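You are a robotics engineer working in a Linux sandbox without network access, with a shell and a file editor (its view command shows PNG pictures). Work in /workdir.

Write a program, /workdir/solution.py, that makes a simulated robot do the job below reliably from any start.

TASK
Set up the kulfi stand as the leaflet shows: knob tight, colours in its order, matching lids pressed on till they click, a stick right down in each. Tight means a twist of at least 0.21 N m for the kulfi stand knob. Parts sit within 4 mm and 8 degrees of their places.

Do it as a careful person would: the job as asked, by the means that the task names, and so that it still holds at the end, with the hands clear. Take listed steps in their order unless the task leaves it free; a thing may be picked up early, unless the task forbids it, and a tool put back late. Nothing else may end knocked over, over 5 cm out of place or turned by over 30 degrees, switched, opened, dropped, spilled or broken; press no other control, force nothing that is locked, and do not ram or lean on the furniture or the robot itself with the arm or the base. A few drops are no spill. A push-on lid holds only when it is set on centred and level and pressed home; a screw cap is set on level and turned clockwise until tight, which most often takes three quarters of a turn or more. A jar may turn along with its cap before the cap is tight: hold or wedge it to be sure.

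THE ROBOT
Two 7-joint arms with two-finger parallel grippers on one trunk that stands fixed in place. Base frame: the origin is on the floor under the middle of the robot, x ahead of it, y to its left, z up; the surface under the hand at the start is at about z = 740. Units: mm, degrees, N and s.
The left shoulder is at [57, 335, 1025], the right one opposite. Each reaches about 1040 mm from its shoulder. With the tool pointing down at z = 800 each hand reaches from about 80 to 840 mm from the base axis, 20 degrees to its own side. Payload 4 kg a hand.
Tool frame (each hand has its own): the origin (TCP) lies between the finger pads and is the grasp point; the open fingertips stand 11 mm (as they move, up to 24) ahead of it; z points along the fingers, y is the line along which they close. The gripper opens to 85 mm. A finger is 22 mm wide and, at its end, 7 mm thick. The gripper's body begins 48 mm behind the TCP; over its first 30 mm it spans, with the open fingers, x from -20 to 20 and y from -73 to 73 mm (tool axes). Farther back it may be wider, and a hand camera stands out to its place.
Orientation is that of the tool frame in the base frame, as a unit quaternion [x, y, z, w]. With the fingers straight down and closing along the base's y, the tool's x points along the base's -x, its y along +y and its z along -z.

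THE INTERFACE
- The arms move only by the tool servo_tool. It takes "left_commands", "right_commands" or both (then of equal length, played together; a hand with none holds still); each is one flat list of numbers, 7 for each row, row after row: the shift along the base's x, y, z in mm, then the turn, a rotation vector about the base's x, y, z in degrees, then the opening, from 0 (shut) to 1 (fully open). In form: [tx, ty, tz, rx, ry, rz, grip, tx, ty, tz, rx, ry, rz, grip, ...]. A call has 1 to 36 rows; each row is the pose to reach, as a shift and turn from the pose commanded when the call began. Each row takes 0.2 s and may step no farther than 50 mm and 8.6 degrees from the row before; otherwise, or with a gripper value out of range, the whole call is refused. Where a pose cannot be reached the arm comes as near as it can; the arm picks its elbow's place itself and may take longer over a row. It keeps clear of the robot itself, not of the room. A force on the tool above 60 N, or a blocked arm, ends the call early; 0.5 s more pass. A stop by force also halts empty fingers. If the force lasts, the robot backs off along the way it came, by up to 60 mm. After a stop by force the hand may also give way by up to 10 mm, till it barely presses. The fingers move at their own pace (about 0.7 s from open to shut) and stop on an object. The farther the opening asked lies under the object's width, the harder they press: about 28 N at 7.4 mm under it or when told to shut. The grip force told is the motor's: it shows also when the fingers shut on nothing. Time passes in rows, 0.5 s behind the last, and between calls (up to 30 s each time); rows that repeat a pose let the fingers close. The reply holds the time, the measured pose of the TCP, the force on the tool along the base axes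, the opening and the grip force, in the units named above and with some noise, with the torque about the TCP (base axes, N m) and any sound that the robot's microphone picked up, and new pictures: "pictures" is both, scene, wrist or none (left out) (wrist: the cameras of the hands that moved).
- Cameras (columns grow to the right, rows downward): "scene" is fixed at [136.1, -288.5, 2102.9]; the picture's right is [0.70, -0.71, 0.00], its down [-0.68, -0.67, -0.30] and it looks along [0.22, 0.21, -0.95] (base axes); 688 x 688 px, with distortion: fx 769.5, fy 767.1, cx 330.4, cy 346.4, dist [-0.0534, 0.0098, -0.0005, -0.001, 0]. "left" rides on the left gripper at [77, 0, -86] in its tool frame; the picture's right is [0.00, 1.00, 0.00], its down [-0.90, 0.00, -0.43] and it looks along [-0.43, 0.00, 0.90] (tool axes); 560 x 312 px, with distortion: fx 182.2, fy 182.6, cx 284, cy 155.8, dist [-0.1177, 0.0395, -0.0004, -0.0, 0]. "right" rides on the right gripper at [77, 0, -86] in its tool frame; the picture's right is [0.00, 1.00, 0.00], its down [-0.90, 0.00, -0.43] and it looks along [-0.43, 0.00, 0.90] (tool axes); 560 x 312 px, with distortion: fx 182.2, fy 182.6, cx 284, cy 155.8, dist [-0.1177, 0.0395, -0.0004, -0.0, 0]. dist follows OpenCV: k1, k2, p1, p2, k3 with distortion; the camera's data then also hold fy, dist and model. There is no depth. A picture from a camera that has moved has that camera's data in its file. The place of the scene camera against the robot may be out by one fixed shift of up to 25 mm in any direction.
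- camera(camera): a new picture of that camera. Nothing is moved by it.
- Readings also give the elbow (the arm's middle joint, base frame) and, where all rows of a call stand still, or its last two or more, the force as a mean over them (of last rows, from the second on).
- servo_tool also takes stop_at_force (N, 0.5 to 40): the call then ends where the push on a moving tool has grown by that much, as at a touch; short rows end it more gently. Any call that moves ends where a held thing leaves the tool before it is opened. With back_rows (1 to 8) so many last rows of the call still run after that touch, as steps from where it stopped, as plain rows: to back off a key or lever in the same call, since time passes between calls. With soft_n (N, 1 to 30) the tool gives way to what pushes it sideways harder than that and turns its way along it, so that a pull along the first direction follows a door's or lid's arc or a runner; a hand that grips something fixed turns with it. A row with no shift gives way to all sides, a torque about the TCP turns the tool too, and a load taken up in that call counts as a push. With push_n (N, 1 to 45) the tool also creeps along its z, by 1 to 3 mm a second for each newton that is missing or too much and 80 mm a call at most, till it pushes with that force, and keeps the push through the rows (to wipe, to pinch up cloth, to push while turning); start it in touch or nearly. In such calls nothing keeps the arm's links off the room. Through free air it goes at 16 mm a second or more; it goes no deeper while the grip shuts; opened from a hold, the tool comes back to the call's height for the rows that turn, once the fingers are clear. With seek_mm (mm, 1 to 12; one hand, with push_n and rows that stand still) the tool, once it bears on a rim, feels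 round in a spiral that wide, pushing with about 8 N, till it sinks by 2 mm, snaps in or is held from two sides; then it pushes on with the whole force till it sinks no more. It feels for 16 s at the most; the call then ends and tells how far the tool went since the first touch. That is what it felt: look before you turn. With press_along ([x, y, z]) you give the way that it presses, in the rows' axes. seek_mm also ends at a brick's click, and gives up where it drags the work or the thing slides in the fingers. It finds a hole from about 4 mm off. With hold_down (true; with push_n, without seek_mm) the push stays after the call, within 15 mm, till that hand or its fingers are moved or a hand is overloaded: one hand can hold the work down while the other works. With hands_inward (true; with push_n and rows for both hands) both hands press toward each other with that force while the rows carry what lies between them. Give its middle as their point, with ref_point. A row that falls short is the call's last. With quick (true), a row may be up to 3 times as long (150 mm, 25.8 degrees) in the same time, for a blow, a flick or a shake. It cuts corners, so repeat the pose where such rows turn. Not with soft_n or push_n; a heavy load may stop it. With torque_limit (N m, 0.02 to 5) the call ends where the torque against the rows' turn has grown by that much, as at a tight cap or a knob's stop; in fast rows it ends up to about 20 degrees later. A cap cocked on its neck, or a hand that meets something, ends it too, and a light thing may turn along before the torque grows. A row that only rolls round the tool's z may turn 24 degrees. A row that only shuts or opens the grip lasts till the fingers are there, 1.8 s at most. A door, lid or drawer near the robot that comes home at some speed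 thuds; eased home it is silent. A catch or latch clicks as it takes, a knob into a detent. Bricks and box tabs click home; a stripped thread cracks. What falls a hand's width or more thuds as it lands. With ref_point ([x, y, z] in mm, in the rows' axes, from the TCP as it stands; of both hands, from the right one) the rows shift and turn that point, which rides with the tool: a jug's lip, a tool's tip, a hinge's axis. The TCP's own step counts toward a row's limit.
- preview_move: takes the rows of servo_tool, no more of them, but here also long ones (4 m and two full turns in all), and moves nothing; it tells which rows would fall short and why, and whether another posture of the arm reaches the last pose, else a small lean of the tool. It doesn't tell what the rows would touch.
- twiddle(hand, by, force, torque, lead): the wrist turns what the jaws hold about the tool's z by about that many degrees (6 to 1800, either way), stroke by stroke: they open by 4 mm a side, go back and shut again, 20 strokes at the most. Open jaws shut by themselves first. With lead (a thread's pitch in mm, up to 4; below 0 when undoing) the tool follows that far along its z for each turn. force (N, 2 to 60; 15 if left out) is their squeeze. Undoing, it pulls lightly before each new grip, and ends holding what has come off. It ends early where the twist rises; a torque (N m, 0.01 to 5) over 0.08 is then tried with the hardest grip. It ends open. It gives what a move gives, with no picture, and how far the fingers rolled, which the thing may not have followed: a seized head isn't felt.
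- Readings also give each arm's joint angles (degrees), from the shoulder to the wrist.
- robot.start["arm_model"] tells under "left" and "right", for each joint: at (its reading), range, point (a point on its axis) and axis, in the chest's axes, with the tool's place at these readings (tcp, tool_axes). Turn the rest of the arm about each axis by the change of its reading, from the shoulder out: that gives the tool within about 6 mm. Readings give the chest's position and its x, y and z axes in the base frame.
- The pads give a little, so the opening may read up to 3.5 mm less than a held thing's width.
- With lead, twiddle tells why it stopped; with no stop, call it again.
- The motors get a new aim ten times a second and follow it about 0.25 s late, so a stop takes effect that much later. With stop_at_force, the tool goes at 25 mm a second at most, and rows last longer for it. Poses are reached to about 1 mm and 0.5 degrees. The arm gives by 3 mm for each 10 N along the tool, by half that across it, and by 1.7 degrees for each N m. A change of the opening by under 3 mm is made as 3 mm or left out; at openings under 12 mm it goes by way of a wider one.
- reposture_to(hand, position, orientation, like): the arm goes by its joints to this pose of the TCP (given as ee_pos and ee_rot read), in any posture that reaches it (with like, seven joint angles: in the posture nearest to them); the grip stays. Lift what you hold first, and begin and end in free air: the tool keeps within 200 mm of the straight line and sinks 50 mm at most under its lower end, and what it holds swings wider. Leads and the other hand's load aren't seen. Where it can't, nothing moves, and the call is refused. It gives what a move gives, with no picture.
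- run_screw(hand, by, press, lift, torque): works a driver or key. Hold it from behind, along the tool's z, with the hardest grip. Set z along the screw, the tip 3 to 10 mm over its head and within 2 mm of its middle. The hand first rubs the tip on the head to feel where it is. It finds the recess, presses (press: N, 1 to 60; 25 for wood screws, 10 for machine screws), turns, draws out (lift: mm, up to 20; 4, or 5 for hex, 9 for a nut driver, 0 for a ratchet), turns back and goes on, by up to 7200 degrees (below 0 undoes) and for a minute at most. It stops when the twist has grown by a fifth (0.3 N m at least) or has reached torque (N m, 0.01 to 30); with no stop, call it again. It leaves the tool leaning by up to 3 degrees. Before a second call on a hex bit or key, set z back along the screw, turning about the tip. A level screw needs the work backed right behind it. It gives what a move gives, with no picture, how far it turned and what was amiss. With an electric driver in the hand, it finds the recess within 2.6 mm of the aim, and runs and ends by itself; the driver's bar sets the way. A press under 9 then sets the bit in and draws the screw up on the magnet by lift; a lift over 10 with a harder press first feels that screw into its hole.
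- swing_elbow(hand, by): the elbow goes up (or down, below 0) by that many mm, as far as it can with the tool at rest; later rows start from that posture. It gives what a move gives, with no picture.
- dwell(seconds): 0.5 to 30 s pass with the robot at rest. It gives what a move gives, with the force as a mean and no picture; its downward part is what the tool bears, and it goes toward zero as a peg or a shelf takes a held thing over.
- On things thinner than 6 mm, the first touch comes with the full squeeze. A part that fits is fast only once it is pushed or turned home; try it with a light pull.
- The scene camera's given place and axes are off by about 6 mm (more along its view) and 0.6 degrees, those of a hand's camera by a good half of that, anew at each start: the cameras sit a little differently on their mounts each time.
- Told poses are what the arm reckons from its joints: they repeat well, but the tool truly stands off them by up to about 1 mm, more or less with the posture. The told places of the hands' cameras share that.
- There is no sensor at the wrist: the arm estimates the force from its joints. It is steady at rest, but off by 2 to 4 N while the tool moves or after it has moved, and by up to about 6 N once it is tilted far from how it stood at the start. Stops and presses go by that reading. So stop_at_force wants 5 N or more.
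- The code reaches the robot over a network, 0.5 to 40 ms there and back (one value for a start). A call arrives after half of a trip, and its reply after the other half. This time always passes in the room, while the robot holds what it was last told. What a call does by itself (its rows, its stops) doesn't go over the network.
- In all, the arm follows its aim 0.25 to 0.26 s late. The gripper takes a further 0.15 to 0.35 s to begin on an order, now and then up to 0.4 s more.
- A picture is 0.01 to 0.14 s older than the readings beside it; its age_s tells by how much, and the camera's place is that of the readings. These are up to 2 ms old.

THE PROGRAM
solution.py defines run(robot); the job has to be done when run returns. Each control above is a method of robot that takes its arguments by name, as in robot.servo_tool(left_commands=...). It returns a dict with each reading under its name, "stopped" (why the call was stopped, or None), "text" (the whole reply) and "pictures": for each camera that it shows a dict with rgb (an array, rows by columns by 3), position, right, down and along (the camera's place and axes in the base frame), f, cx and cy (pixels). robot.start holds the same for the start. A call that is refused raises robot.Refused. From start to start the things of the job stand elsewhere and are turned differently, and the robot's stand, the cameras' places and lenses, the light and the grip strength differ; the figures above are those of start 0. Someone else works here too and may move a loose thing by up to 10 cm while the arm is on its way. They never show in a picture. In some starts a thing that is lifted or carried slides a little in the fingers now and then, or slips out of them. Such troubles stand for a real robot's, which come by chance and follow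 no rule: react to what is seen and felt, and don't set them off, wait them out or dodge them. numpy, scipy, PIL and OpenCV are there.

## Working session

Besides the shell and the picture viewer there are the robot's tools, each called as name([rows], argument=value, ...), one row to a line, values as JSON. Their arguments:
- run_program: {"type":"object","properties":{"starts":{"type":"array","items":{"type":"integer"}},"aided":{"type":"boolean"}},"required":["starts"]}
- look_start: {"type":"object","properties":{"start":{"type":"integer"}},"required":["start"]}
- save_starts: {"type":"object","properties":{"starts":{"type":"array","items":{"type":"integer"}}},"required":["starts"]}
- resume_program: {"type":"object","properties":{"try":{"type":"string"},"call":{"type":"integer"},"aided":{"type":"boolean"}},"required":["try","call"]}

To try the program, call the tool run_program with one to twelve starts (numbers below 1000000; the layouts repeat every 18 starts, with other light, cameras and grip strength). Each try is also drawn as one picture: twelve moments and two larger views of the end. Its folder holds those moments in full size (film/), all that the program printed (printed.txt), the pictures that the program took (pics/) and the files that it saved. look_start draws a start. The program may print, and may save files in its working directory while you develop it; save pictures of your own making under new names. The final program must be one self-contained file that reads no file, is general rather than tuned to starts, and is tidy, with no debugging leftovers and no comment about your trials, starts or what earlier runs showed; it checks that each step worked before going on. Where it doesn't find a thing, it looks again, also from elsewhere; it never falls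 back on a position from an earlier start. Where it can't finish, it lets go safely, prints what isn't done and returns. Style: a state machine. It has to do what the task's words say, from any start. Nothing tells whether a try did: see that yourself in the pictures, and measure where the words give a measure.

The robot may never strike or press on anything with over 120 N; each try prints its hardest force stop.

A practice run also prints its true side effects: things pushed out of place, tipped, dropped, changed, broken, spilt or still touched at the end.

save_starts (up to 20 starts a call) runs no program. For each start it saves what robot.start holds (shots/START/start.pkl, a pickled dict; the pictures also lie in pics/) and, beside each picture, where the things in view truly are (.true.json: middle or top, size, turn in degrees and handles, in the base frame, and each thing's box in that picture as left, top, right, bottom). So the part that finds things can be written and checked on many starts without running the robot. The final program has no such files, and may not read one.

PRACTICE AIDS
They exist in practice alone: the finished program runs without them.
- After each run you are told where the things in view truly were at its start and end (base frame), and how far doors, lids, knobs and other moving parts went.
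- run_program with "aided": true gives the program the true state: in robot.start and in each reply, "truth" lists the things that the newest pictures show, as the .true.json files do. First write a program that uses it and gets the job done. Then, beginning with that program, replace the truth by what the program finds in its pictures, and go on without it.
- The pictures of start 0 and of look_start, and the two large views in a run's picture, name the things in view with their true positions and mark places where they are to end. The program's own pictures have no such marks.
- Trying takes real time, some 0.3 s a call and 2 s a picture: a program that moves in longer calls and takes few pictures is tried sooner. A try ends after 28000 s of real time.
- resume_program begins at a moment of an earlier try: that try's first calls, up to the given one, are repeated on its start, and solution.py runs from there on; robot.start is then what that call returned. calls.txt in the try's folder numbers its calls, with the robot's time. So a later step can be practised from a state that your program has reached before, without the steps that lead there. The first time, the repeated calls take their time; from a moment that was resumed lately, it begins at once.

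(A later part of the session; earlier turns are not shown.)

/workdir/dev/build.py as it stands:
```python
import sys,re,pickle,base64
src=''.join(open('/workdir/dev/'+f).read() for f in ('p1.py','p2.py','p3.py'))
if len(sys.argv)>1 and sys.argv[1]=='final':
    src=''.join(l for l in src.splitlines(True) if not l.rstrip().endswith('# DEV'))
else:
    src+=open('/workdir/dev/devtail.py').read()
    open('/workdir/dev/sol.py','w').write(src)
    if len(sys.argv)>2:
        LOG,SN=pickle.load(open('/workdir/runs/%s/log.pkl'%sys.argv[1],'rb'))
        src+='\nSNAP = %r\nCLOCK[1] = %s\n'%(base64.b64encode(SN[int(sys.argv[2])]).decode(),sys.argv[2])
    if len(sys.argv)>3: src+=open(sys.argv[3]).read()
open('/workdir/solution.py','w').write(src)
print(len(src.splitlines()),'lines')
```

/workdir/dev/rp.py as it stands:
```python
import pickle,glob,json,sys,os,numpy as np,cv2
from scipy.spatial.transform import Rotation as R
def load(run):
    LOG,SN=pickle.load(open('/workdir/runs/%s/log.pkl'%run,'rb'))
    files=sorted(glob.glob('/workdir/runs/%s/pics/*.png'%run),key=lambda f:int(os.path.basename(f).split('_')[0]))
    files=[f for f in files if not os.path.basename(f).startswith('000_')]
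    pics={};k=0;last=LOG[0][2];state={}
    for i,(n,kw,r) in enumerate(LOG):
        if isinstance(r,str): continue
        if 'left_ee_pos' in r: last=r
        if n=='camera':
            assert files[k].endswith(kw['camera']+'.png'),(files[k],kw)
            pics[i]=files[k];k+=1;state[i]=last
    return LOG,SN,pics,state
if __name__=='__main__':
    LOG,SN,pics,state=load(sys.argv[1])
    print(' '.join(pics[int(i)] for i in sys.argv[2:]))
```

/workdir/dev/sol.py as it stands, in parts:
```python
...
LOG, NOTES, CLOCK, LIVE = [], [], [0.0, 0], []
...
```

```bash
cd /workdir/dev; python build.py; time OMP_NUM_THREADS=1 python h2.py lid,stick,mould 2>&1 | cut -c1-150
```

```text
1964 lines
1/23 #229 mould yell [0.69] [318. 296. 758.] z759 tilt 84 guess [0] TRUE d [-0. -1. -0.] tilt 84 4s
1/23 #229 mould yell [0.74] [188. 333. 759.] z758 tilt 86 guess [1] TRUE d [-1. -0.  2.] tilt 85 4s
1/23 #276 mould gree [0.89] [392. 291. 758.] z758 tilt 84 guess [0] TRUE d [ 0.  0. -0.] tilt 84 4s
1/23 #276 mould yell [0.76] [318. 296. 758.] z758 tilt 85 guess [0] TRUE d [-0. -1.  0.] tilt 84 4s
1/23 #276 mould yell [0.7] [189. 337. 759.] z758 tilt 86 guess [0] TRUE d [0. 0. 2.] tilt 85 4s
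1/23 #345 mould gree [0.63, 0.18, 0.17] [ 390. -420.  782.] z783 tilt 0 guess [0] TRUE d [-0.  0.  0.] tilt 0 6s
1/23 #345 mould yell [0.77] [318. 297. 758.] z758 tilt 83 guess [0] TRUE d [ 0. -0. -0.] tilt 84 4s
1/23 #345 mould yell [0.71] [189. 344. 762.] z760 tilt 77 guess [0] TRUE d [0. 0. 5.] tilt 85 4s
1/23 #447 mould yell [0.82] [410. 319. 758.] z758 tilt 85 guess [0] TRUE d [-0.  0.  0.] tilt 84 4s
1/23 #447 mould yell [0.71] [193. 348. 758.] z758 tilt 85 guess [0] TRUE d [-0.  0.  1.] tilt 85 4s
1/23 #500 mould yell [0.68] [551. 286. 782.] z783 tilt 0 guess [0] TRUE d [4. 4. 0.] tilt 0 4s
1/23 #500 mould yell [0.29, 0.27] 5s
1/23 #572 mould yell [0.27, 0.35, 0.36, 0.25] [187. 147. 758.] z758 tilt 83 guess [] 6s
1/24 #161 mould gree [0.71] [485.  15. 782.] z782 tilt 37 guess [0] TRUE d [-0. -1. -0.] tilt 37 4s
1/24 #198 mould gree [0.52, 0.58] [ 501. -465.  782.] z782 tilt 0 guess [0] TRUE d [-1. -2.  0.] tilt 0 5s
1/24 #439 lid pink [0.88] [ 498. -312.  746.] z748 tilt 0 guess [0] 5s
1/24 #609 stick cane [0.66, 0.4] [499. -12. 743.] z744 tilt 90 guess [0] TRUE d [ 0.  1. -0.] tilt 90 4s
1/24 #684 stick cane [0.61, 0.83] [499. -14. 743.] z744 tilt 90 guess [0] TRUE d [-0. -1. -0.] tilt 90 4s
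1/24 #684 stick cane [0.39, 0.54, 0.0] [482. -53. 804.] z808 tilt 14 guess [] TRUE d [12. -7.  4.] tilt 25 4s
1/24 #758 stick cane [0.87] [491.  14. 743.] z743 tilt 90 guess [0] TRUE d [ 1.  0. -0.] tilt 90 3s
1/24 #758 stick cane [0.89] [501. -13. 743.] z743 tilt 90 guess [] TRUE d [ 2.  0. -0.] tilt 90 3s
1/24 #854 stick cane [0.64, 0.68] [508.  -5. 759.] z759 tilt 82 guess [0] TRUE d [ 9.  8. 16.] tilt 90 3s
1/24 #900 stick cane [0.64, 0.71] [506.  -8. 748.] z749 tilt 85 guess [0] TRUE d [7. 6. 5.] tilt 90 3s
1/24 #944 stick cane [0.67] [499. -13. 743.] z743 tilt 90 guess [0] TRUE d [ 1.  0. -0.] tilt 90 3s
1/24 #1006 stick cane [0.42] [552. -54. 834.] z834 tilt 14 guess [0] 3s
1/25 #194 mould yell [0.86] [540. 336. 758.] z760 tilt 85 guess [0] TRUE d [-1. -0.  0.] tilt 84 3s
1/25 #268 mould yell [0.78] [688. 259. 782.] z783 tilt 0 guess [0] TRUE d [-0. -0.  0.] tilt 0 3s
1/25 #432 lid gree [0.8] [ 604. -152.  746.] z748 tilt 0 guess [0] 4s
1/25 #508 stick cane [0.34, 0.15] 3s
1/25 #591 stick cane [0.69] [659.  13. 795.] z795 tilt 90 guess [] TRUE d [ 0. -0. -4.] tilt 90 3s
1/25 #591 stick cane [0.36, 0.56, 0.12] [846.  -7. 801.] z801 tilt 24 guess [1] 5s
1/25 #654 stick cane [0.47] [658.  12. 801.] z801 tilt 90 guess [0] TRUE d [-1. -1.  2.] tilt 90 3s
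1/25 #654 stick cane [0.36] [691.  55. 829.] z829 tilt 0 guess [] TRUE d [7. 4. 0.] tilt 0 3s
1/25 #780 stick cane [0.58, 0.54, 0.0, 0.2] [670.  21. 799.] z799 tilt 90 guess [0] TRUE d [12. 11. -0.] tilt 90 4s
1/25 #780 stick cane [0.47, 0.0, 0.16] [706.  41. 834.] z834 tilt 25 guess [] 4s
1/25 #780 stick cane [0.51, 0.0, 0.18] [662.  11. 796.] z796 tilt 90 guess [0] TRUE d [ 4.  1. -3.] tilt 90 4s
1/25 #948 stick cane [0.57, 0.15] [670.  21. 799.] z799 tilt 90 guess [0] TRUE d [12. 12.  0.] tilt 90 4s
1/25 #948 stick cane [0.64] [660.  32. 848.] z848 tilt 30 guess [0] TRUE d [-5. -4. -5.] tilt 29 3s
1/25 #948 stick cane [0.5, 0.37, 0.58, 0.15] [844.  34. 801.] z801 tilt 24 guess [] 5s
1/25 #948 stick cane [0.37, 0.56, 0.38, 0.19] [846.  -8. 800.] z801 tilt 24 guess [1] 5s
1/25 #1083 stick cane [0.89] [727. -10. 785.] z785 tilt 60 guess [] TRUE d [-11.   5.   9.] tilt 122 3s
1/25 #1083 stick cane [0.59, 0.59, 0.36, 0.13] [676.  18. 802.] z802 tilt 84 guess [0] TRUE d [15. 10.  3.] tilt 90 5s
1/25 #1083 stick cane [0.35, 0.54] [717.  29. 802.] z803 tilt 21 guess [1] 4s
1/25 #1083 stick cane [0.29, 0.36] [710.  48. 833.] z833 tilt 24 guess [1] 3s
1/25 #1292 stick cane [0.82] [724. -10. 785.] z785 tilt 60 guess [0] TRUE d [-15.   5.  10.] tilt 122 3s
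1/25 #1292 stick cane [0.57, 0.54, 0.0, 0.19] [677.  20. 794.] z794 tilt 90 guess [1] TRUE d [16. 12. -5.] tilt 90 5s
1/25 #1292 stick cane [0.41, 0.19] [712.  37. 820.] z820 tilt 22 guess [] 4s
1/25 #1292 stick cane [0.59, 0.39, 0.21] [866. 131. 800.] z800 tilt 25 guess [] 5s
1/25 #1292 stick cane [0.54, 0.4, 0.2] [847.  -8. 801.] z801 tilt 24 guess [0] 5s
1/25 #1474 stick cane [0.87] [735. -13. 776.] z780 tilt 59 guess [0] TRUE d [-4.  2.  1.] tilt 122 3s
1/25 #1474 stick cane [0.54, 0.0] [736. -16. 776.] z776 tilt 59 guess [] TRUE d [-3. -1.  1.] tilt 122 3s
1/25 #1474 stick cane [0.47, 0.0] [674.  14. 800.] z800 tilt 90 guess [0] TRUE d [13.  6.  1.] tilt 90 4s
1/25 #1474 stick cane [0.46, 0.38, 0.54, 0.0] [702.  49. 852.] z852 tilt 28 guess [1] 5s
1/25 #1474 stick cane [0.51, 0.43, 0.08] [845.  -6. 801.] z801 tilt 24 guess [0] 5s
1/25 #1614 stick cane [0.88] [737. -14. 776.] z776 tilt 59 guess [0] TRUE d [-2.  1.  1.] tilt 122 3s
1/25 #1614 stick cane [0.57, 0.12] [677.  19. 796.] z796 tilt 90 guess [0] TRUE d [16. 11. -3.] tilt 90 4s
1/25 #1614 stick cane [0.5, 0.0, 0.25] [655.  20. 800.] z800 tilt 90 guess [] TRUE d [-6. 12.  1.] tilt 90 4s
1/25 #1614 stick cane [0.55] [720. -10. 786.] z786 tilt 62 guess [0] TRUE d [-19.   5.  11.] tilt 122 3s
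1/25 #1614 stick cane [0.0, 0.46] [657.   7. 797.] z797 tilt 90 guess [2] TRUE d [-4. -1. -2.] tilt 90 3s
1/25 #1808 stick cane [0.67, 0.75] [745. -21. 774.] z774 tilt 61 guess [1] TRUE d [-0. -0.  2.] tilt 119 4s
1/25 #1808 stick cane [0.81] [747. -14. 771.] z771 tilt 64 guess [0] TRUE d [ 2.  7. -1.] tilt 119 3s
1/25 #1808 stick cane [0.6, 0.53] [724.  37. 805.] z805 tilt 27 guess [] 4s
1/25 #1808 stick cane [0.47, 0.15] [690.  17. 816.] z816 tilt 48 guess [0] TRUE d [15. -1. 17.] tilt 90 3s
1/25 #1808 stick cane [0.41, 0.21] [662.   9. 795.] z795 tilt 90 guess [0] TRUE d [ 1.  1. -4.] tilt 90 4s
1/25 #1808 stick cane [0.22, 0.56] [642.  23. 858.] z858 tilt 16 guess [] 3s
1/25 #1940 stick cane [0.75] [742.  -7. 743.] z745 tilt 90 guess [0] 3s
1/25 #1940 stick cane [0.8] [741. -12. 778.] z778 tilt 65 guess [0] TRUE d [-4.  9.  6.] tilt 118 3s
1/25 #1940 stick cane [0.54, 0.63] [734. -17. 775.] z780 tilt 59 guess [0] TRUE d [-11.   4.   3.] tilt 118 4s
1/25 #1940 stick cane [0.5, 0.54, 0.16] [673.  17. 801.] z801 tilt 90 guess [1] TRUE d [13.  9.  2.] tilt 90 4s
1/25 #1940 stick cane [0.57, 0.0] [715.  54. 806.] z806 tilt 25 guess [1] 4s
1/25 #1940 stick cane [0.42, 0.49, 0.0] [684.  69. 860.] z860 tilt 13 guess [] 4s
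1/25 #2076 stick cane [0.75] [743. -20. 772.] z774 tilt 62 guess [0] TRUE d [-2.  1.  0.] tilt 118 3s
1/25 #2076 stick cane [0.84] [742. -12. 773.] z774 tilt 61 guess [0] TRUE d [-3.  9.  1.] tilt 118 3s
1/25 #2076 stick cane [0.44, 0.55, 0.17] [715.  31. 800.] z802 tilt 26 guess [] 5s
1/25 #2076 stick cane [0.6] [690.  74. 876.] z876 tilt 33 guess [2] 3s
1/25 #2076 stick cane [0.54, 0.16] [648.  16. 799.] z799 tilt 90 guess [0] TRUE d [-12.   8.  -0.] tilt 90 4s
1/25 #2076 stick cane [0.43, 0.15] [691.  25. 803.] z803 tilt 82 guess [0] TRUE d [17.  6.  4.] tilt 90 4s
2/31 #272 lid pink [0.86] [ 396. -112.  746.] z747 tilt 0 guess [0] 4s
2/31 #365 lid yell [0.97] [ 434. -250.  746.] z747 tilt 0 guess [0] TRUE d [ 0. -0. -4.] tilt 0 4s
2/31 #405 lid yell [0.9] [560. 344. 752.] z754 tilt 180 guess [0] TRUE d [0. 0. 4.] tilt 180 4s
2/31 #440 lid yell [0.91] [605. 180. 752.] z755 tilt 180 guess [0] TRUE d [-0. -0.  4.] tilt 180 4s
2/31 #518 lid yell [0.87] [552. 388. 752.] z754 tilt 180 guess [0] TRUE d [ 1. -0.  4.] tilt 180 4s
2/31 #696 stick cane [0.89] [ 556. -116.  743.] z744 tilt 90 guess [] TRUE d [ 0. -1. -0.] tilt 90 3s
2/31 #783 stick cane [0.87] [ 524. -169.  743.] z743 tilt 90 guess [] TRUE d [-0.  0. -0.] tilt 90 3s
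2/31 #783 stick cane [0.91] [ 556. -116.  743.] z743 tilt 90 guess [0] TRUE d [ 0. -1. -0.] tilt 90 3s
2/31 #828 stick cane [0.47, 0.92] [ 557. -115.  743.] z743 tilt 90 guess [2] TRUE d [ 1. -0. -0.] tilt 90 4s
2/31 #828 stick cane [0.88] [ 524. -169.  743.] z743 tilt 90 guess [0] TRUE d [-0.  0. -0.] tilt 90 3s
2/31 #828 stick cane [0.39, 0.2, 0.15] [ 553. -369.  813.] z845 tilt 0 guess [1] TRUE d [-2.  2.  0.] tilt 4 4s
2/31 #953 stick cane [0.9] [ 562. -123.  743.] z743 tilt 90 guess [0] TRUE d [-1.  0. -0.] tilt 90 3s
2/31 #953 stick cane [0.88] [ 524. -170.  743.] z743 tilt 90 guess [0] TRUE d [ 0. -1. -0.] tilt 90 3s
2/31 #953 stick cane [0.12, 0.5, 0.27, 0.0] [ 553. -370.  813.] z847 tilt 0 guess [1] TRUE d [-2.  1.  0.] tilt 4 4s
2/32 #135 mould pink [0.88] [437.  98. 758.] z760 tilt 84 guess [0] TRUE d [-0. -1. -0.] tilt 84 5s
2/32 #173 mould pink [0.79] [710. 320. 782.] z784 tilt 0 guess [0] TRUE d [ 1. -1.  0.] tilt 0 5s
2/32 #308 lid pink [0.9] [ 552. -140.  746.] z747 tilt 0 guess [0] 5s
2/32 #365 lid yell [0.03, 0.8, 0.63] [678. -18. 762.] z762 tilt 132 guess [1] 5s
2/32 #424 lid yell [0.95] [ 552. -161.  752.] z754 tilt 180 guess [0] TRUE d [-0. -1.  4.] tilt 180 3s
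2/32 #424 lid yell [0.0, 0.83, 0.38, 0.3] [678. -18. 762.] z761 tilt 132 guess [2] 6s
2/32 #555 lid yell [0.92] [ 476. -132.  752.] z753 tilt 180 guess [0] TRUE d [0. 0. 4.] tilt 180 4s
2/32 #555 lid yell [0.71, 0.29, 0.18] [679. -18. 761.] z760 tilt 133 guess [0] 6s
2/32 #624 lid yell [0.91] [406. -30. 752.] z754 tilt 180 guess [0] TRUE d [ 0. -0.  4.] tilt 180 4s
2/32 #624 lid yell [0.82, 0.23] [678. -18. 761.] z762 tilt 133 guess [0] 5s
2/32 #677 lid yell [0.91] [410. -51. 752.] z755 tilt 180 guess [0] TRUE d [-1. -0.  4.] tilt 180 3s
2/32 #677 lid yell [0.75, 0.43, 0.25, 0.18] [678. -18. 762.] z761 tilt 132 guess [0] 7s
2/32 #757 lid yell [0.91] [ 518. -183.  746.] z747 tilt 0 guess [0] TRUE d [ 1. -0. -4.] tilt 0 4s
2/32 #757 lid yell [0.73, 0.26, 0.1] [678. -18. 762.] z761 tilt 132 guess [0] 5s
2/32 #845 lid yell [0.92] [729. -30. 752.] z755 tilt 180 guess [0] 4s
2/32 #877 lid yell [0.97] [ 538. -157.  746.] z747 tilt 0 guess [0] 4s
2/32 #970 stick cane [0.85] [ 710. -116.  743.] z743 tilt 90 guess [0] TRUE d [-1. -0. -0.] tilt 90 4s
2/33 #300 mould yell [0.88] [467. 265. 758.] z759 tilt 84 guess [0] TRUE d [-0. -0. -0.] tilt 84 4s
2/33 #338 mould yell [0.63] [612. 181. 782.] z782 tilt 0 guess [0] TRUE d [-0.  0.  0.] tilt 0 4s
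2/33 #439 lid gree [0.67] [534.  -7. 821.] z821 tilt 82 guess [0] TRUE d [ 4.  1. -0.] tilt 77 4s
2/33 #533 lid pink [0.89] [ 513. -301.  746.] z747 tilt 0 guess [0] 5s
2/33 #533 lid gree [0.63, 0.7] [533.  -6. 818.] z818 tilt 80 guess [0] 5s
2/33 #651 lid gree [0.75, 0.73] [534.  -6. 821.] z821 tilt 85 guess [0] TRUE d [ 5.  3. -0.] tilt 83 5s
2/33 #691 lid gree [0.52, 0.64] [532.  -8. 815.] z815 tilt 95 guess [0] TRUE d [ 3.  1. -6.] tilt 84 5s
2/33 #733 lid gree [0.64, 0.72] [532.  -8. 820.] z820 tilt 80 guess [0] TRUE d [ 3.  1. -1.] tilt 84 5s
2/33 #776 lid gree [0.49, 0.69] [533.  -9. 822.] z822 tilt 83 guess [0] TRUE d [ 4. -0.  1.] tilt 84 5s
2/33 #896 lid gree [0.72, 0.7] [534.  -6. 822.] z822 tilt 90 guess [0] TRUE d [5. 3. 1.] tilt 84 5s
2/34 #296 lid pink [0.9, 0.82, 0.52] [551. -48. 846.] z846 tilt 0 guess [0] TRUE d [-1. -1. -4.] tilt 11 7s
2/35 #99 mould pink [0.88] [486. 194. 758.] z758 tilt 85 guess [0] TRUE d [ 1. -0.  0.] tilt 84 5s
2/35 #160 mould pink [0.87] [697. 340. 782.] z783 tilt 0 guess [0] TRUE d [0. 0. 0.] tilt 0 5s
2/35 #230 mould yell [0.83] [563. 161. 782.] z783 tilt 36 guess [0] TRUE d [-0.  0.  0.] tilt 36 4s
2/35 #267 mould yell [0.84] [697. 389. 782.] z783 tilt 0 guess [0] TRUE d [0. 0. 0.] tilt 0 4s
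2/35 #442 lid yell [0.92] [680. -80. 763.] z765 tilt 56 guess [0] TRUE d [-1. -3. -2.] tilt 59 4s
2/35 #474 lid yell [0.91] [680. -80. 763.] z765 tilt 56 guess [0] TRUE d [-1. -3. -2.] tilt 59 4s
2/35 #512 lid yell [0.97] [530. 241. 746.] z747 tilt 0 guess [0] TRUE d [-0. -0. -4.] tilt 0 4s
2/35 #580 lid gree [0.75] [642. -43. 752.] z754 tilt 180 guess [0] TRUE d [-0.  1.  2.] tilt 175 5s
2/35 #638 lid gree [0.74] [642. -43. 752.] z756 tilt 180 guess [0] TRUE d [-0.  1.  2.] tilt 175 5s
2/35 #767 lid gree [0.63] [ 497. -295.  752.] z757 tilt 180 guess [1] TRUE d [ 0. -0.  4.] tilt 180 5s
2/35 #799 lid gree [0.66] [ 502. -280.  752.] z755 tilt 180 guess [0] TRUE d [-0. -0.  4.] tilt 180 4s
2/35 #833 lid gree [0.73] [ 472. -192.  752.] z757 tilt 180 guess [1] TRUE d [-0.  0.  4.] tilt 180 4s
2/35 #867 lid gree [0.58, 0.67] [ 471. -248.  752.] z755 tilt 180 guess [1] TRUE d [-0. -0.  4.] tilt 180 6s
2/35 #917 lid gree [0.74] [ 510. -106.  752.] z755 tilt 180 guess [0] TRUE d [-0. -1.  4.] tilt 180 3s
2/35 #956 lid gree [0.73] [ 532. -261.  752.] z755 tilt 180 guess [] TRUE d [-1. -0.  4.] tilt 180 4s
2/36 #471 stick cane [0.88] [ 576. -191.  743.] z743 tilt 90 guess [0] TRUE d [-1.  0. -0.] tilt 90 3s
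2/36 #608 stick cane [0.87] [ 505. -236.  743.] z743 tilt 90 guess [0] TRUE d [ 1. -0. -0.] tilt 90 3s
2/36 #646 stick cane [0.89] [ 502. -240.  743.] z743 tilt 90 guess [0] TRUE d [-0.  0. -0.] tilt 90 3s
2/36 #684 stick cane [0.91] [ 503. -240.  743.] z743 tilt 90 guess [0] TRUE d [ 0. -1. -0.] tilt 90 3s
2/36 #759 stick cane [0.87] [ 523. -260.  743.] z743 tilt 90 guess [0] TRUE d [ 0. -0. -0.] tilt 90 3s
2/36 #797 stick cane [0.9] [ 502. -240.  743.] z743 tilt 90 guess [0] TRUE d [-0. -0. -0.] tilt 90 3s
2/36 #860 stick cane [0.82] [407. -44. 743.] z743 tilt 90 guess [1] TRUE d [ 1.  2. -0.] tilt 90 3s
2/37 #312 lid yell [0.97] [ 448. -268.  746.] z747 tilt 0 guess [0] TRUE d [ 0.  0. -4.] tilt 0 4s
2/37 #312 knob dark [0.35, 0.25, 0.0, 0.0] 9s
2/38 #295 lid gree [0.66] [ 549. -317.  746.] z747 tilt 0 guess [0] 4s
2/38 #457 stick cane [0.86] [ 621. -168.  743.] z743 tilt 90 guess [0] TRUE d [-0. -0. -0.] tilt 90 3s
2/38 #519 stick cane [0.89] [ 637. -271.  743.] z743 tilt 90 guess [] TRUE d [-0.  0. -0.] tilt 90 3s
2/38 #519 stick cane [0.85] [ 621. -168.  743.] z743 tilt 90 guess [0] TRUE d [ 0.  0. -0.] tilt 90 3s
2/38 #591 stick cane [0.89] [ 559. -171.  743.] z743 tilt 90 guess [] TRUE d [-0.  1. -0.] tilt 90 3s
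2/38 #591 stick cane [0.86] [ 621. -168.  743.] z743 tilt 90 guess [0] TRUE d [ 0. -0. -0.] tilt 90 3s
2/38 #639 stick cane [0.88] [ 504. -418.  743.] z743 tilt 90 guess [0] TRUE d [ 0.  0. -0.] tilt 90 3s
2/38 #639 stick cane [0.87] [ 621. -169.  743.] z743 tilt 90 guess [0] TRUE d [ 0. -1. -0.] tilt 90 3s
2/38 #770 stick cane [0.86] [ 571. -432.  743.] z743 tilt 90 guess [0] TRUE d [ 1.  0. -0.] tilt 90 3s
2/38 #770 stick cane [0.86] [ 621. -167.  743.] z743 tilt 90 guess [0] TRUE d [-0.  1. -0.] tilt 90 3s
2/38 #840 stick cane [0.86] [ 611. -175.  743.] z744 tilt 90 guess [0] TRUE d [ 0.  1. -0.] tilt 90 3s
2/38 #873 stick cane [0.86] [ 606. -188.  743.] z743 tilt 90 guess [0] TRUE d [-0. -0. -0.] tilt 90 3s
2/38 #910 stick cane [0.87] [ 543. -401.  743.] z743 tilt 90 guess [0] TRUE d [-0. -1. -0.] tilt 90 3s
2/38 #964 stick cane [0.81] [664. 221. 743.] z743 tilt 90 guess [0] TRUE d [ 1.  0. -0.] tilt 90 3s
2/39 #72 lid yell [] 3s
2/39 #93 lid yell [0.8] [ 426. -262.  746.] z747 tilt 0 guess [0] 3s
2/39 #93 knob dark [0.14, 0.36, 0.32, 0.3] [ 183. -232.  756.] z757 tilt 90 guess [] 9s
2/39 #173 lid yell [] 3s
2/39 #192 lid yell [0.94] [ 427. -262.  746.] z747 tilt 0 guess [0] 4s
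2/39 #192 knob dark [0.34, 0.31, 0.34, 0.37] [256. 142. 753.] z753 tilt 0 guess [1] 9s
2/39 #333 lid yell [0.94] [ 427. -262.  746.] z746 tilt 0 guess [0] 5s
2/39 #333 knob dark [0.28, 0.3, 0.3, 0.33] 9s
2/39 #483 lid yell [0.97] [ 427. -262.  746.] z746 tilt 0 guess [0] 4s
2/39 #483 knob dark [0.33, 0.35, 0.27, 0.23] 9s
2/39 #560 lid yell [0.94] [ 427. -262.  746.] z747 tilt 0 guess [0] 4s
2/39 #560 knob dark [0.33, 0.33, 0.32, 0.18] 9s
2/40 #266 lid pink [0.94] [ 593. -116.  752.] z754 tilt 180 guess [0] 5s
2/40 #321 lid pink [0.95] [ 593. -116.  752.] z754 tilt 180 guess [0] 5s
2/40 #321 lid gree [0.65] [ 516. -209.  746.] z747 tilt 0 guess [0] 5s
2/40 #392 lid pink [0.95] [ 593. -117.  752.] z754 tilt 180 guess [0] 5s
2/40 #392 lid gree [0.85] [644. 281. 752.] z757 tilt 180 guess [0] 5s
2/40 #440 lid pink [0.94] [ 593. -116.  752.] z754 tilt 180 guess [0] 5s
2/40 #440 lid gree [0.78] [527. 319. 752.] z756 tilt 180 guess [0] 5s
2/40 #823 lid pink [0.94] [ 593. -116.  752.] z754 tilt 180 guess [0] 5s
2/40 #823 lid gree [0.85] [679. 198. 752.] z757 tilt 180 guess [0] 5s
real	6m14.039s
user	12m13.959s
sys	0m5.000s
```

```bash
cd /workdir/dev; cat > q1.py <<'EOF'
import pickle,glob,numpy as np
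for d in sorted(glob.glob('/workdir/runs/02[12]_start*')):
    try: LOG,SN=pickle.load(open(d+'/log.pkl','rb'))
    except Exception as e: continue
    out=[]
    for h in ('left','right'):
        z=np.array([(i,r[h+'_elbow'][2],r[h+'_ee_pos'][2]) for i,(n,k,r) in enumerate(LOG) if isinstance(r,dict) and h+'_elbow' in r])
        k=z[:,1].argmin(); out.append('%s min %4.0f at #%d (tcp %3.0f) n<1100 %d n<1000 %d med %4.0f'%(h[0],z[k,1],z[k,0],z[k,2],(z[:,1]<1100).sum(),(z[:,1]<1000).sum(),np.median(z[:,1])))
    print(d[-11:],' | '.join(out))
EOF
python q1.py; cat ev.py | head -50
```

```text
021_start18 l min 1187 at #78 (tcp 848) n<1100 0 n<1000 0 med 1413 | r min 1302 at #378 (tcp 932) n<1100 0 n<1000 0 med 1433
021_start20 l min 1205 at #237 (tcp 766) n<1100 0 n<1000 0 med 1427 | r min 1180 at #99 (tcp 844) n<1100 0 n<1000 0 med 1324
021_start21 l min 1189 at #103 (tcp 843) n<1100 0 n<1000 0 med 1405 | r min 1268 at #198 (tcp 939) n<1100 0 n<1000 0 med 1404
021_start22 l min 1193 at #99 (tcp 843) n<1100 0 n<1000 0 med 1369 | r min 1158 at #382 (tcp 941) n<1100 0 n<1000 0 med 1433
021_start23 l min 1072 at #60 (tcp 877) n<1100 4 n<1000 0 med 1368 | r min 1194 at #323 (tcp 767) n<1100 0 n<1000 0 med 1434
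021_start24 l min 1037 at #882 (tcp 764) n<1100 9 n<1000 0 med 1433 | r min 1120 at #226 (tcp 828) n<1100 0 n<1000 0 med 1353
021_start25 l min 1027 at #1445 (tcp 925) n<1100 11 n<1000 0 med 1370 | r min 1204 at #406 (tcp 860) n<1100 0 n<1000 0 med 1430
021_start26 l min 1173 at #264 (tcp 766) n<1100 0 n<1000 0 med 1429 | r min 1159 at #413 (tcp 938) n<1100 0 n<1000 0 med 1316
021_start27 l min 1191 at #259 (tcp 766) n<1100 0 n<1000 0 med 1404 | r min 1285 at #312 (tcp 851) n<1100 0 n<1000 0 med 1433
021_start28 l min 1191 at #326 (tcp 766) n<1100 0 n<1000 0 med 1433 | r min 1185 at #109 (tcp 842) n<1100 0 n<1000 0 med 1325
022_start31 l min  900 at #388 (tcp 768) n<1100 41 n<1000 24 med 1407 | r min 1116 at #372 (tcp 873) n<1100 0 n<1000 0 med 1432
022_start32 l min 1103 at #986 (tcp 761) n<1100 0 n<1000 0 med 1433 | r min  953 at #741 (tcp 769) n<1100 14 n<1000 4 med 1431
022_start33 l min 1083 at #93 (tcp 877) n<1100 1 n<1000 0 med 1423 | r min 1122 at #710 (tcp 874) n<1100 0 n<1000 0 med 1431
022_start34 l min 1131 at #414 (tcp 884) n<1100 0 n<1000 0 med 1385 | r min 1254 at #439 (tcp 874) n<1100 0 n<1000 0 med 1433
022_start35 l min 1053 at #141 (tcp 824) n<1100 3 n<1000 0 med 1433 | r min  935 at #901 (tcp 768) n<1100 19 n<1000 15 med 1432
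022_start36 l min  953 at #93 (tcp 765) n<1100 8 n<1000 4 med 1432 | r min  954 at #993 (tcp 760) n<1100 13 n<1000 4 med 1405
022_start37 l min 1154 at #77 (tcp 877) n<1100 0 n<1000 0 med 1433 | r min 1135 at #351 (tcp 890) n<1100 0 n<1000 0 med 1431
022_start38 l min  914 at #670 (tcp 764) n<1100 18 n<1000 10 med 1434 | r min 1110 at #797 (tcp 760) n<1100 0 n<1000 0 med 1346
022_start39 l min 1070 at #521 (tcp 1009) n<1100 2 n<1000 0 med 1432 | r min 1069 at #125 (tcp 866) n<1100 5 n<1000 0 med 1431
022_start40 l min  866 at #618 (tcp 768) n<1100 42 n<1000 35 med 1377 | r min 1166 at #337 (tcp 881) n<1100 0 n<1000 0 med 1431
"""offline replay: restore a job from a snapshot and feed it the logged replies"""
from rp import *
import io
import sol as S
from sol import *
class End(Exception): pass
class Replay:
    class Refused(Exception): pass
    def __init__(s,run):
        s.LOG,s.SN,s.pics,s.state=load(run); s.i=0; s.run=run
        s.states=[(int(l.split('#')[1].split()[0]),l.split()[3]) for l in open('/workdir/runs/%s/notes.txt'%run) if ' STATE ' in l]
    def job(s,k):
        class Up(pickle.Unpickler):
            def persistent_load(u,key): return s if key=='robot' else getattr(S,key[6:]) if key.startswith('class ') else S.KINDS[key]
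        d,name=Up(io.BytesIO(s.SN[k])).load(); j=Job.__new__(Job); j.__dict__.update(d); s.i=k; CLOCK[1]=k
        return j,name
    def picture(s,i):
        h=s.LOG[i][1]['camera']; p=dict(s.LOG[i][2]['pictures'][h]); p['rgb']=cv2.imread(s.pics[i])[...,::-1]; return h,p
    def view(s,i):
        h,p=s.picture(i); j,_=s.job(max([c for c in s.SN if 20<c<=i] or [min(c for c in s.SN if c>20)]))
        if h=='scene': return View(p,j.scene_camera)
        st=s.state[i]; return View(p,[x for x in j.hands if x.name==h][0].camera,np.array(st[h+'_ee_pos']),R.from_quat(st[h+'_ee_rot']),st[h+'_gripper_width'])
    def preview_move(s,**kw):
        if s.LOG[s.i+1][0]=='preview_move': s.i+=1; return s.LOG[s.i][2]
        return {'text':'ok'}
    def __getattr__(s,name):
        if name.startswith('__'): raise AttributeError(name)
        def call(**kw):
            while s.i+1<len(s.LOG) and s.LOG[s.i+1][0]=='preview_move': s.i+=1
            s.i+=1; CLOCK[1]=s.i
            if s.i>=len(s.LOG) or s.LOG[s.i][0]!=name: raise End(s.i)
            r=dict(s.LOG[s.i][2]); CLOCK[0]=r.get('time',CLOCK[0])
            if r.get('truth'): TRUTH[:]=r['truth']
            if name=='camera': h,p=s.picture(s.i); r['pictures']={h:p}
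            return r
        return call
```

```bash
cd /workdir/dev; grep -n -E "plan|aside|STOP|PRINT|grasp|shut" ../runs/022_start31/notes.txt | sed -n '/#3[6-9][0-9]/,/#53[0-9]/p' | cut -c1-210 | head -32; python - <<'EOF'
import pickle,numpy as np
np.set_printoptions(precision=0,suppress=True,linewidth=200)
for run,h,ks in (('022_start31','left',range(376,392)),('022_start40','left',range(606,622))):
    LOG,SN=pickle.load(open('/workdir/runs/%s/log.pkl'%run,'rb'))
    for i in ks:
        n,k,r=LOG[i]
        if isinstance(r,dict) and h+'_elbow' in r: print(i,n[:5],np.array(r[h+'_ee_pos']),np.array(r[h+'_elbow']),np.array(r[h+'_joint angles']))
print(LOG[0][2]['arm_model']['left']['range'])
EOF
```

```text
262: 564.8 #378 plan lid yellow ASTRAY to ASIDE cost 4.89 left lean -45 heading 60.00 from [ 434.38 -250.26  751.  ] holdlean 135.00
263: 575.9 #381 grasp left -0.11 err [-0.55  0.54 -0.11]
264: 577.9 #382 shut 47.70 25.6 [-0.05  0.44  0.19]
267: 580.0 #384 aside lid Pose(place=array([561.76, 343.47, 766.17]), heading=np.float64(-100.0), lean=np.float64(75.0)) tilt 60.00
268: 592.0 #388 aside left 1.93
282: 639.8 #416 plan lid yellow ASTRAY to ASIDE cost 3.22 left lean -45 heading -60.00 from [560.32 344.22 759.95] holdlean 135.00
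283: 651.8 #419 grasp left 0.24 err [-0.49 -0.2   0.24]
284: 653.5 #420 shut 47.70 26.0 [-0.39 -0.4   0.74]
291: 655.6 #424 aside lid Pose(place=array([562.26, 296.16, 766.17]), heading=np.float64(100.0), lean=np.float64(75.0)) tilt 60.00
293: 657.8 #425   STOP stopped in row 9 (left hand): the held thing left the tool; the commanded pose is now the measured one
294: 659.3 #426 PRINT SET_ASIDE: the lid slipped out of the fingers
307: 700.8 #450 plan lid yellow ASTRAY to ASIDE cost 2.89 left lean -45 heading 70.00 from [604.79 180.01 760.38] holdlean 135.00
308: 713.6 #453 grasp left -0.30 err [ 0.45 -0.33 -0.3 ]
309: 715.3 #454 shut 48.30 25.9 [ 0.35 -0.33 -0.3 ]
312: 717.4 #456 aside lid Pose(place=array([561.87, 297.21, 766.17]), heading=np.float64(100.0), lean=np.float64(75.0)) tilt 60.00
313: 726.7 #459 aside left 2.53
331: 770.6 #489 plan lid yellow ASTRAY to ASIDE cost 3.33 left lean -45 heading -60.00 from [540.13 368.05 760.14] holdlean 135.00
332: 786.5 #493 grasp left 0.05 err [-0.01  0.37  0.05]
333: 788.3 #494 shut 47.70 25.2 [0.09 0.07 0.55]
336: 790.5 #496 aside lid Pose(place=array([562.22, 296.41, 766.17]), heading=np.float64(100.0), lean=np.float64(75.0)) tilt 60.00
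338: 800.7 #499   STOP stopped in row 4 (left hand): the arm was blocked (forearm on something outside); the commanded pose is now the measured one
340: 804.3 #500   STOP stopped in row 12 (left hand): the arm was blocked (forearm on something outside); the commanded pose is now the measured one
342: 806.6 #501   STOP stopped in row 10 (left hand): the arm was blocked (forearm on something outside); the commanded pose is now the measured one
344: 808.5 #502   STOP stopped in row 7 (left hand): the arm was blocked (forearm on something outside); the commanded pose is now the measured one
345: 808.5 #502 aside left 24.63
373: 858.2 #530 plan lid yellow ASTRAY to ASIDE cost 3.45 left lean -45 heading -60.00 from [551.74 387.88 759.59] holdlean 135.00
377 servo [ 380.  560. 1020.] [ 118.  418. 1432.] [-54.  15. -23.  96.   6.  71.  -0.]
379 servo [ 440. -240.  873.] [ 398.  188. 1231.] [ 24.  61. -33.  64. -21.  53. -87.]
380 servo [ 441. -240.  873.] [ 398.  187. 1230.] [ 24.  61. -32.  63. -20.  54. -88.]
381 servo [ 440. -239.  766.] [ 427.  178. 1163.] [ 24.  71. -33.  64. -19.  46. -81.]
382 servo [ 440. -239.  766.] [ 428.  179. 1163.] [ 23.  71. -33.  65. -19.  45. -80.]
383 servo [ 441. -239.  878.] [ 400.  191. 1231.] [ 23.  61. -34.  63. -19.  54. -89.]
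385 servo [528. 183. 898.] [ 263.  563. 1311.] [-47.  48. -66. 120.  45.  11.  15.]
386 servo [562. 343. 876.] [300. 668. 955.] [-53. 100. -95.  59.  27.  94.  92.]
387 servo [562. 344. 791.] [301. 654. 908.] [-52. 107. -93.  54.  31.  94.  99.]
388 servo [562. 343. 768.] [302. 651. 900.] [-51. 108. -91.  53.  32.  94. 101.]
389 servo [562. 343. 768.] [302. 651. 900.] [-51. 108. -91.  53.  32.  94. 101.]
390 servo [562. 343. 818.] [300. 662. 929.] [-52. 104. -92.  57.  30.  93.  97.]
391 servo [ 400.  536. 1003.] [  63.  482. 1417.] [-85.  22. -69. 104.  23.  61.  -6.]
606 servo [608. 107. 875.] [ 331.  149. 1291.] [  35.   51.    1.   65.   25.   73. -113.]
609 servo [652. 236. 874.] [ 402.  480. 1220.] [-23.  63. -30.  58. -17.  76. -69.]
610 servo [652. 235. 874.] [ 403.  479. 1217.] [-22.  63. -30.  57. -17.  77. -69.]
611 servo [652. 236. 777.] [ 425.  487. 1164.] [-22.  71. -28.  59. -17.  70. -63.]
612 servo [652. 236. 777.] [ 425.  487. 1163.] [-22.  71. -28.  59. -17.  70. -63.]
613 servo [652. 236. 878.] [ 403.  478. 1219.] [-22.  63. -30.  57. -17.  78. -69.]
615 servo [645. 270. 897.] [ 276.  540. 1319.] [-43.  46. -53. 108.  40.   9.   9.]
616 servo [642. 284. 876.] [290. 668. 926.] [-54. 104. -99.  73.  35.  65.  78.]
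617 servo [642. 283. 791.] [286. 652. 875.] [-53. 112. -97.  68.  39.  66.  85.]
618 servo [643. 284. 768.] [285. 649. 866.] [-53. 113. -96.  67.  39.  66.  87.]
619 servo [643. 284. 768.] [285. 649. 866.] [-53. 113. -96.  67.  39.  66.  87.]
620 servo [643. 284. 818.] [288. 660. 897.] [-54. 109. -97.  70.  37.  65.  83.]
621 servo [ 379.  560. 1020.] [  81.  500. 1409.] [-80.  25. -64.  95.  23.  75. -18.]
[[-175.0, 175.0], [-126.0, 126.0], [-175.0, 175.0], [2.0, 145.0], [-175.0, 175.0], [-117.0, 117.0], [-175.0, 175.0]]
```

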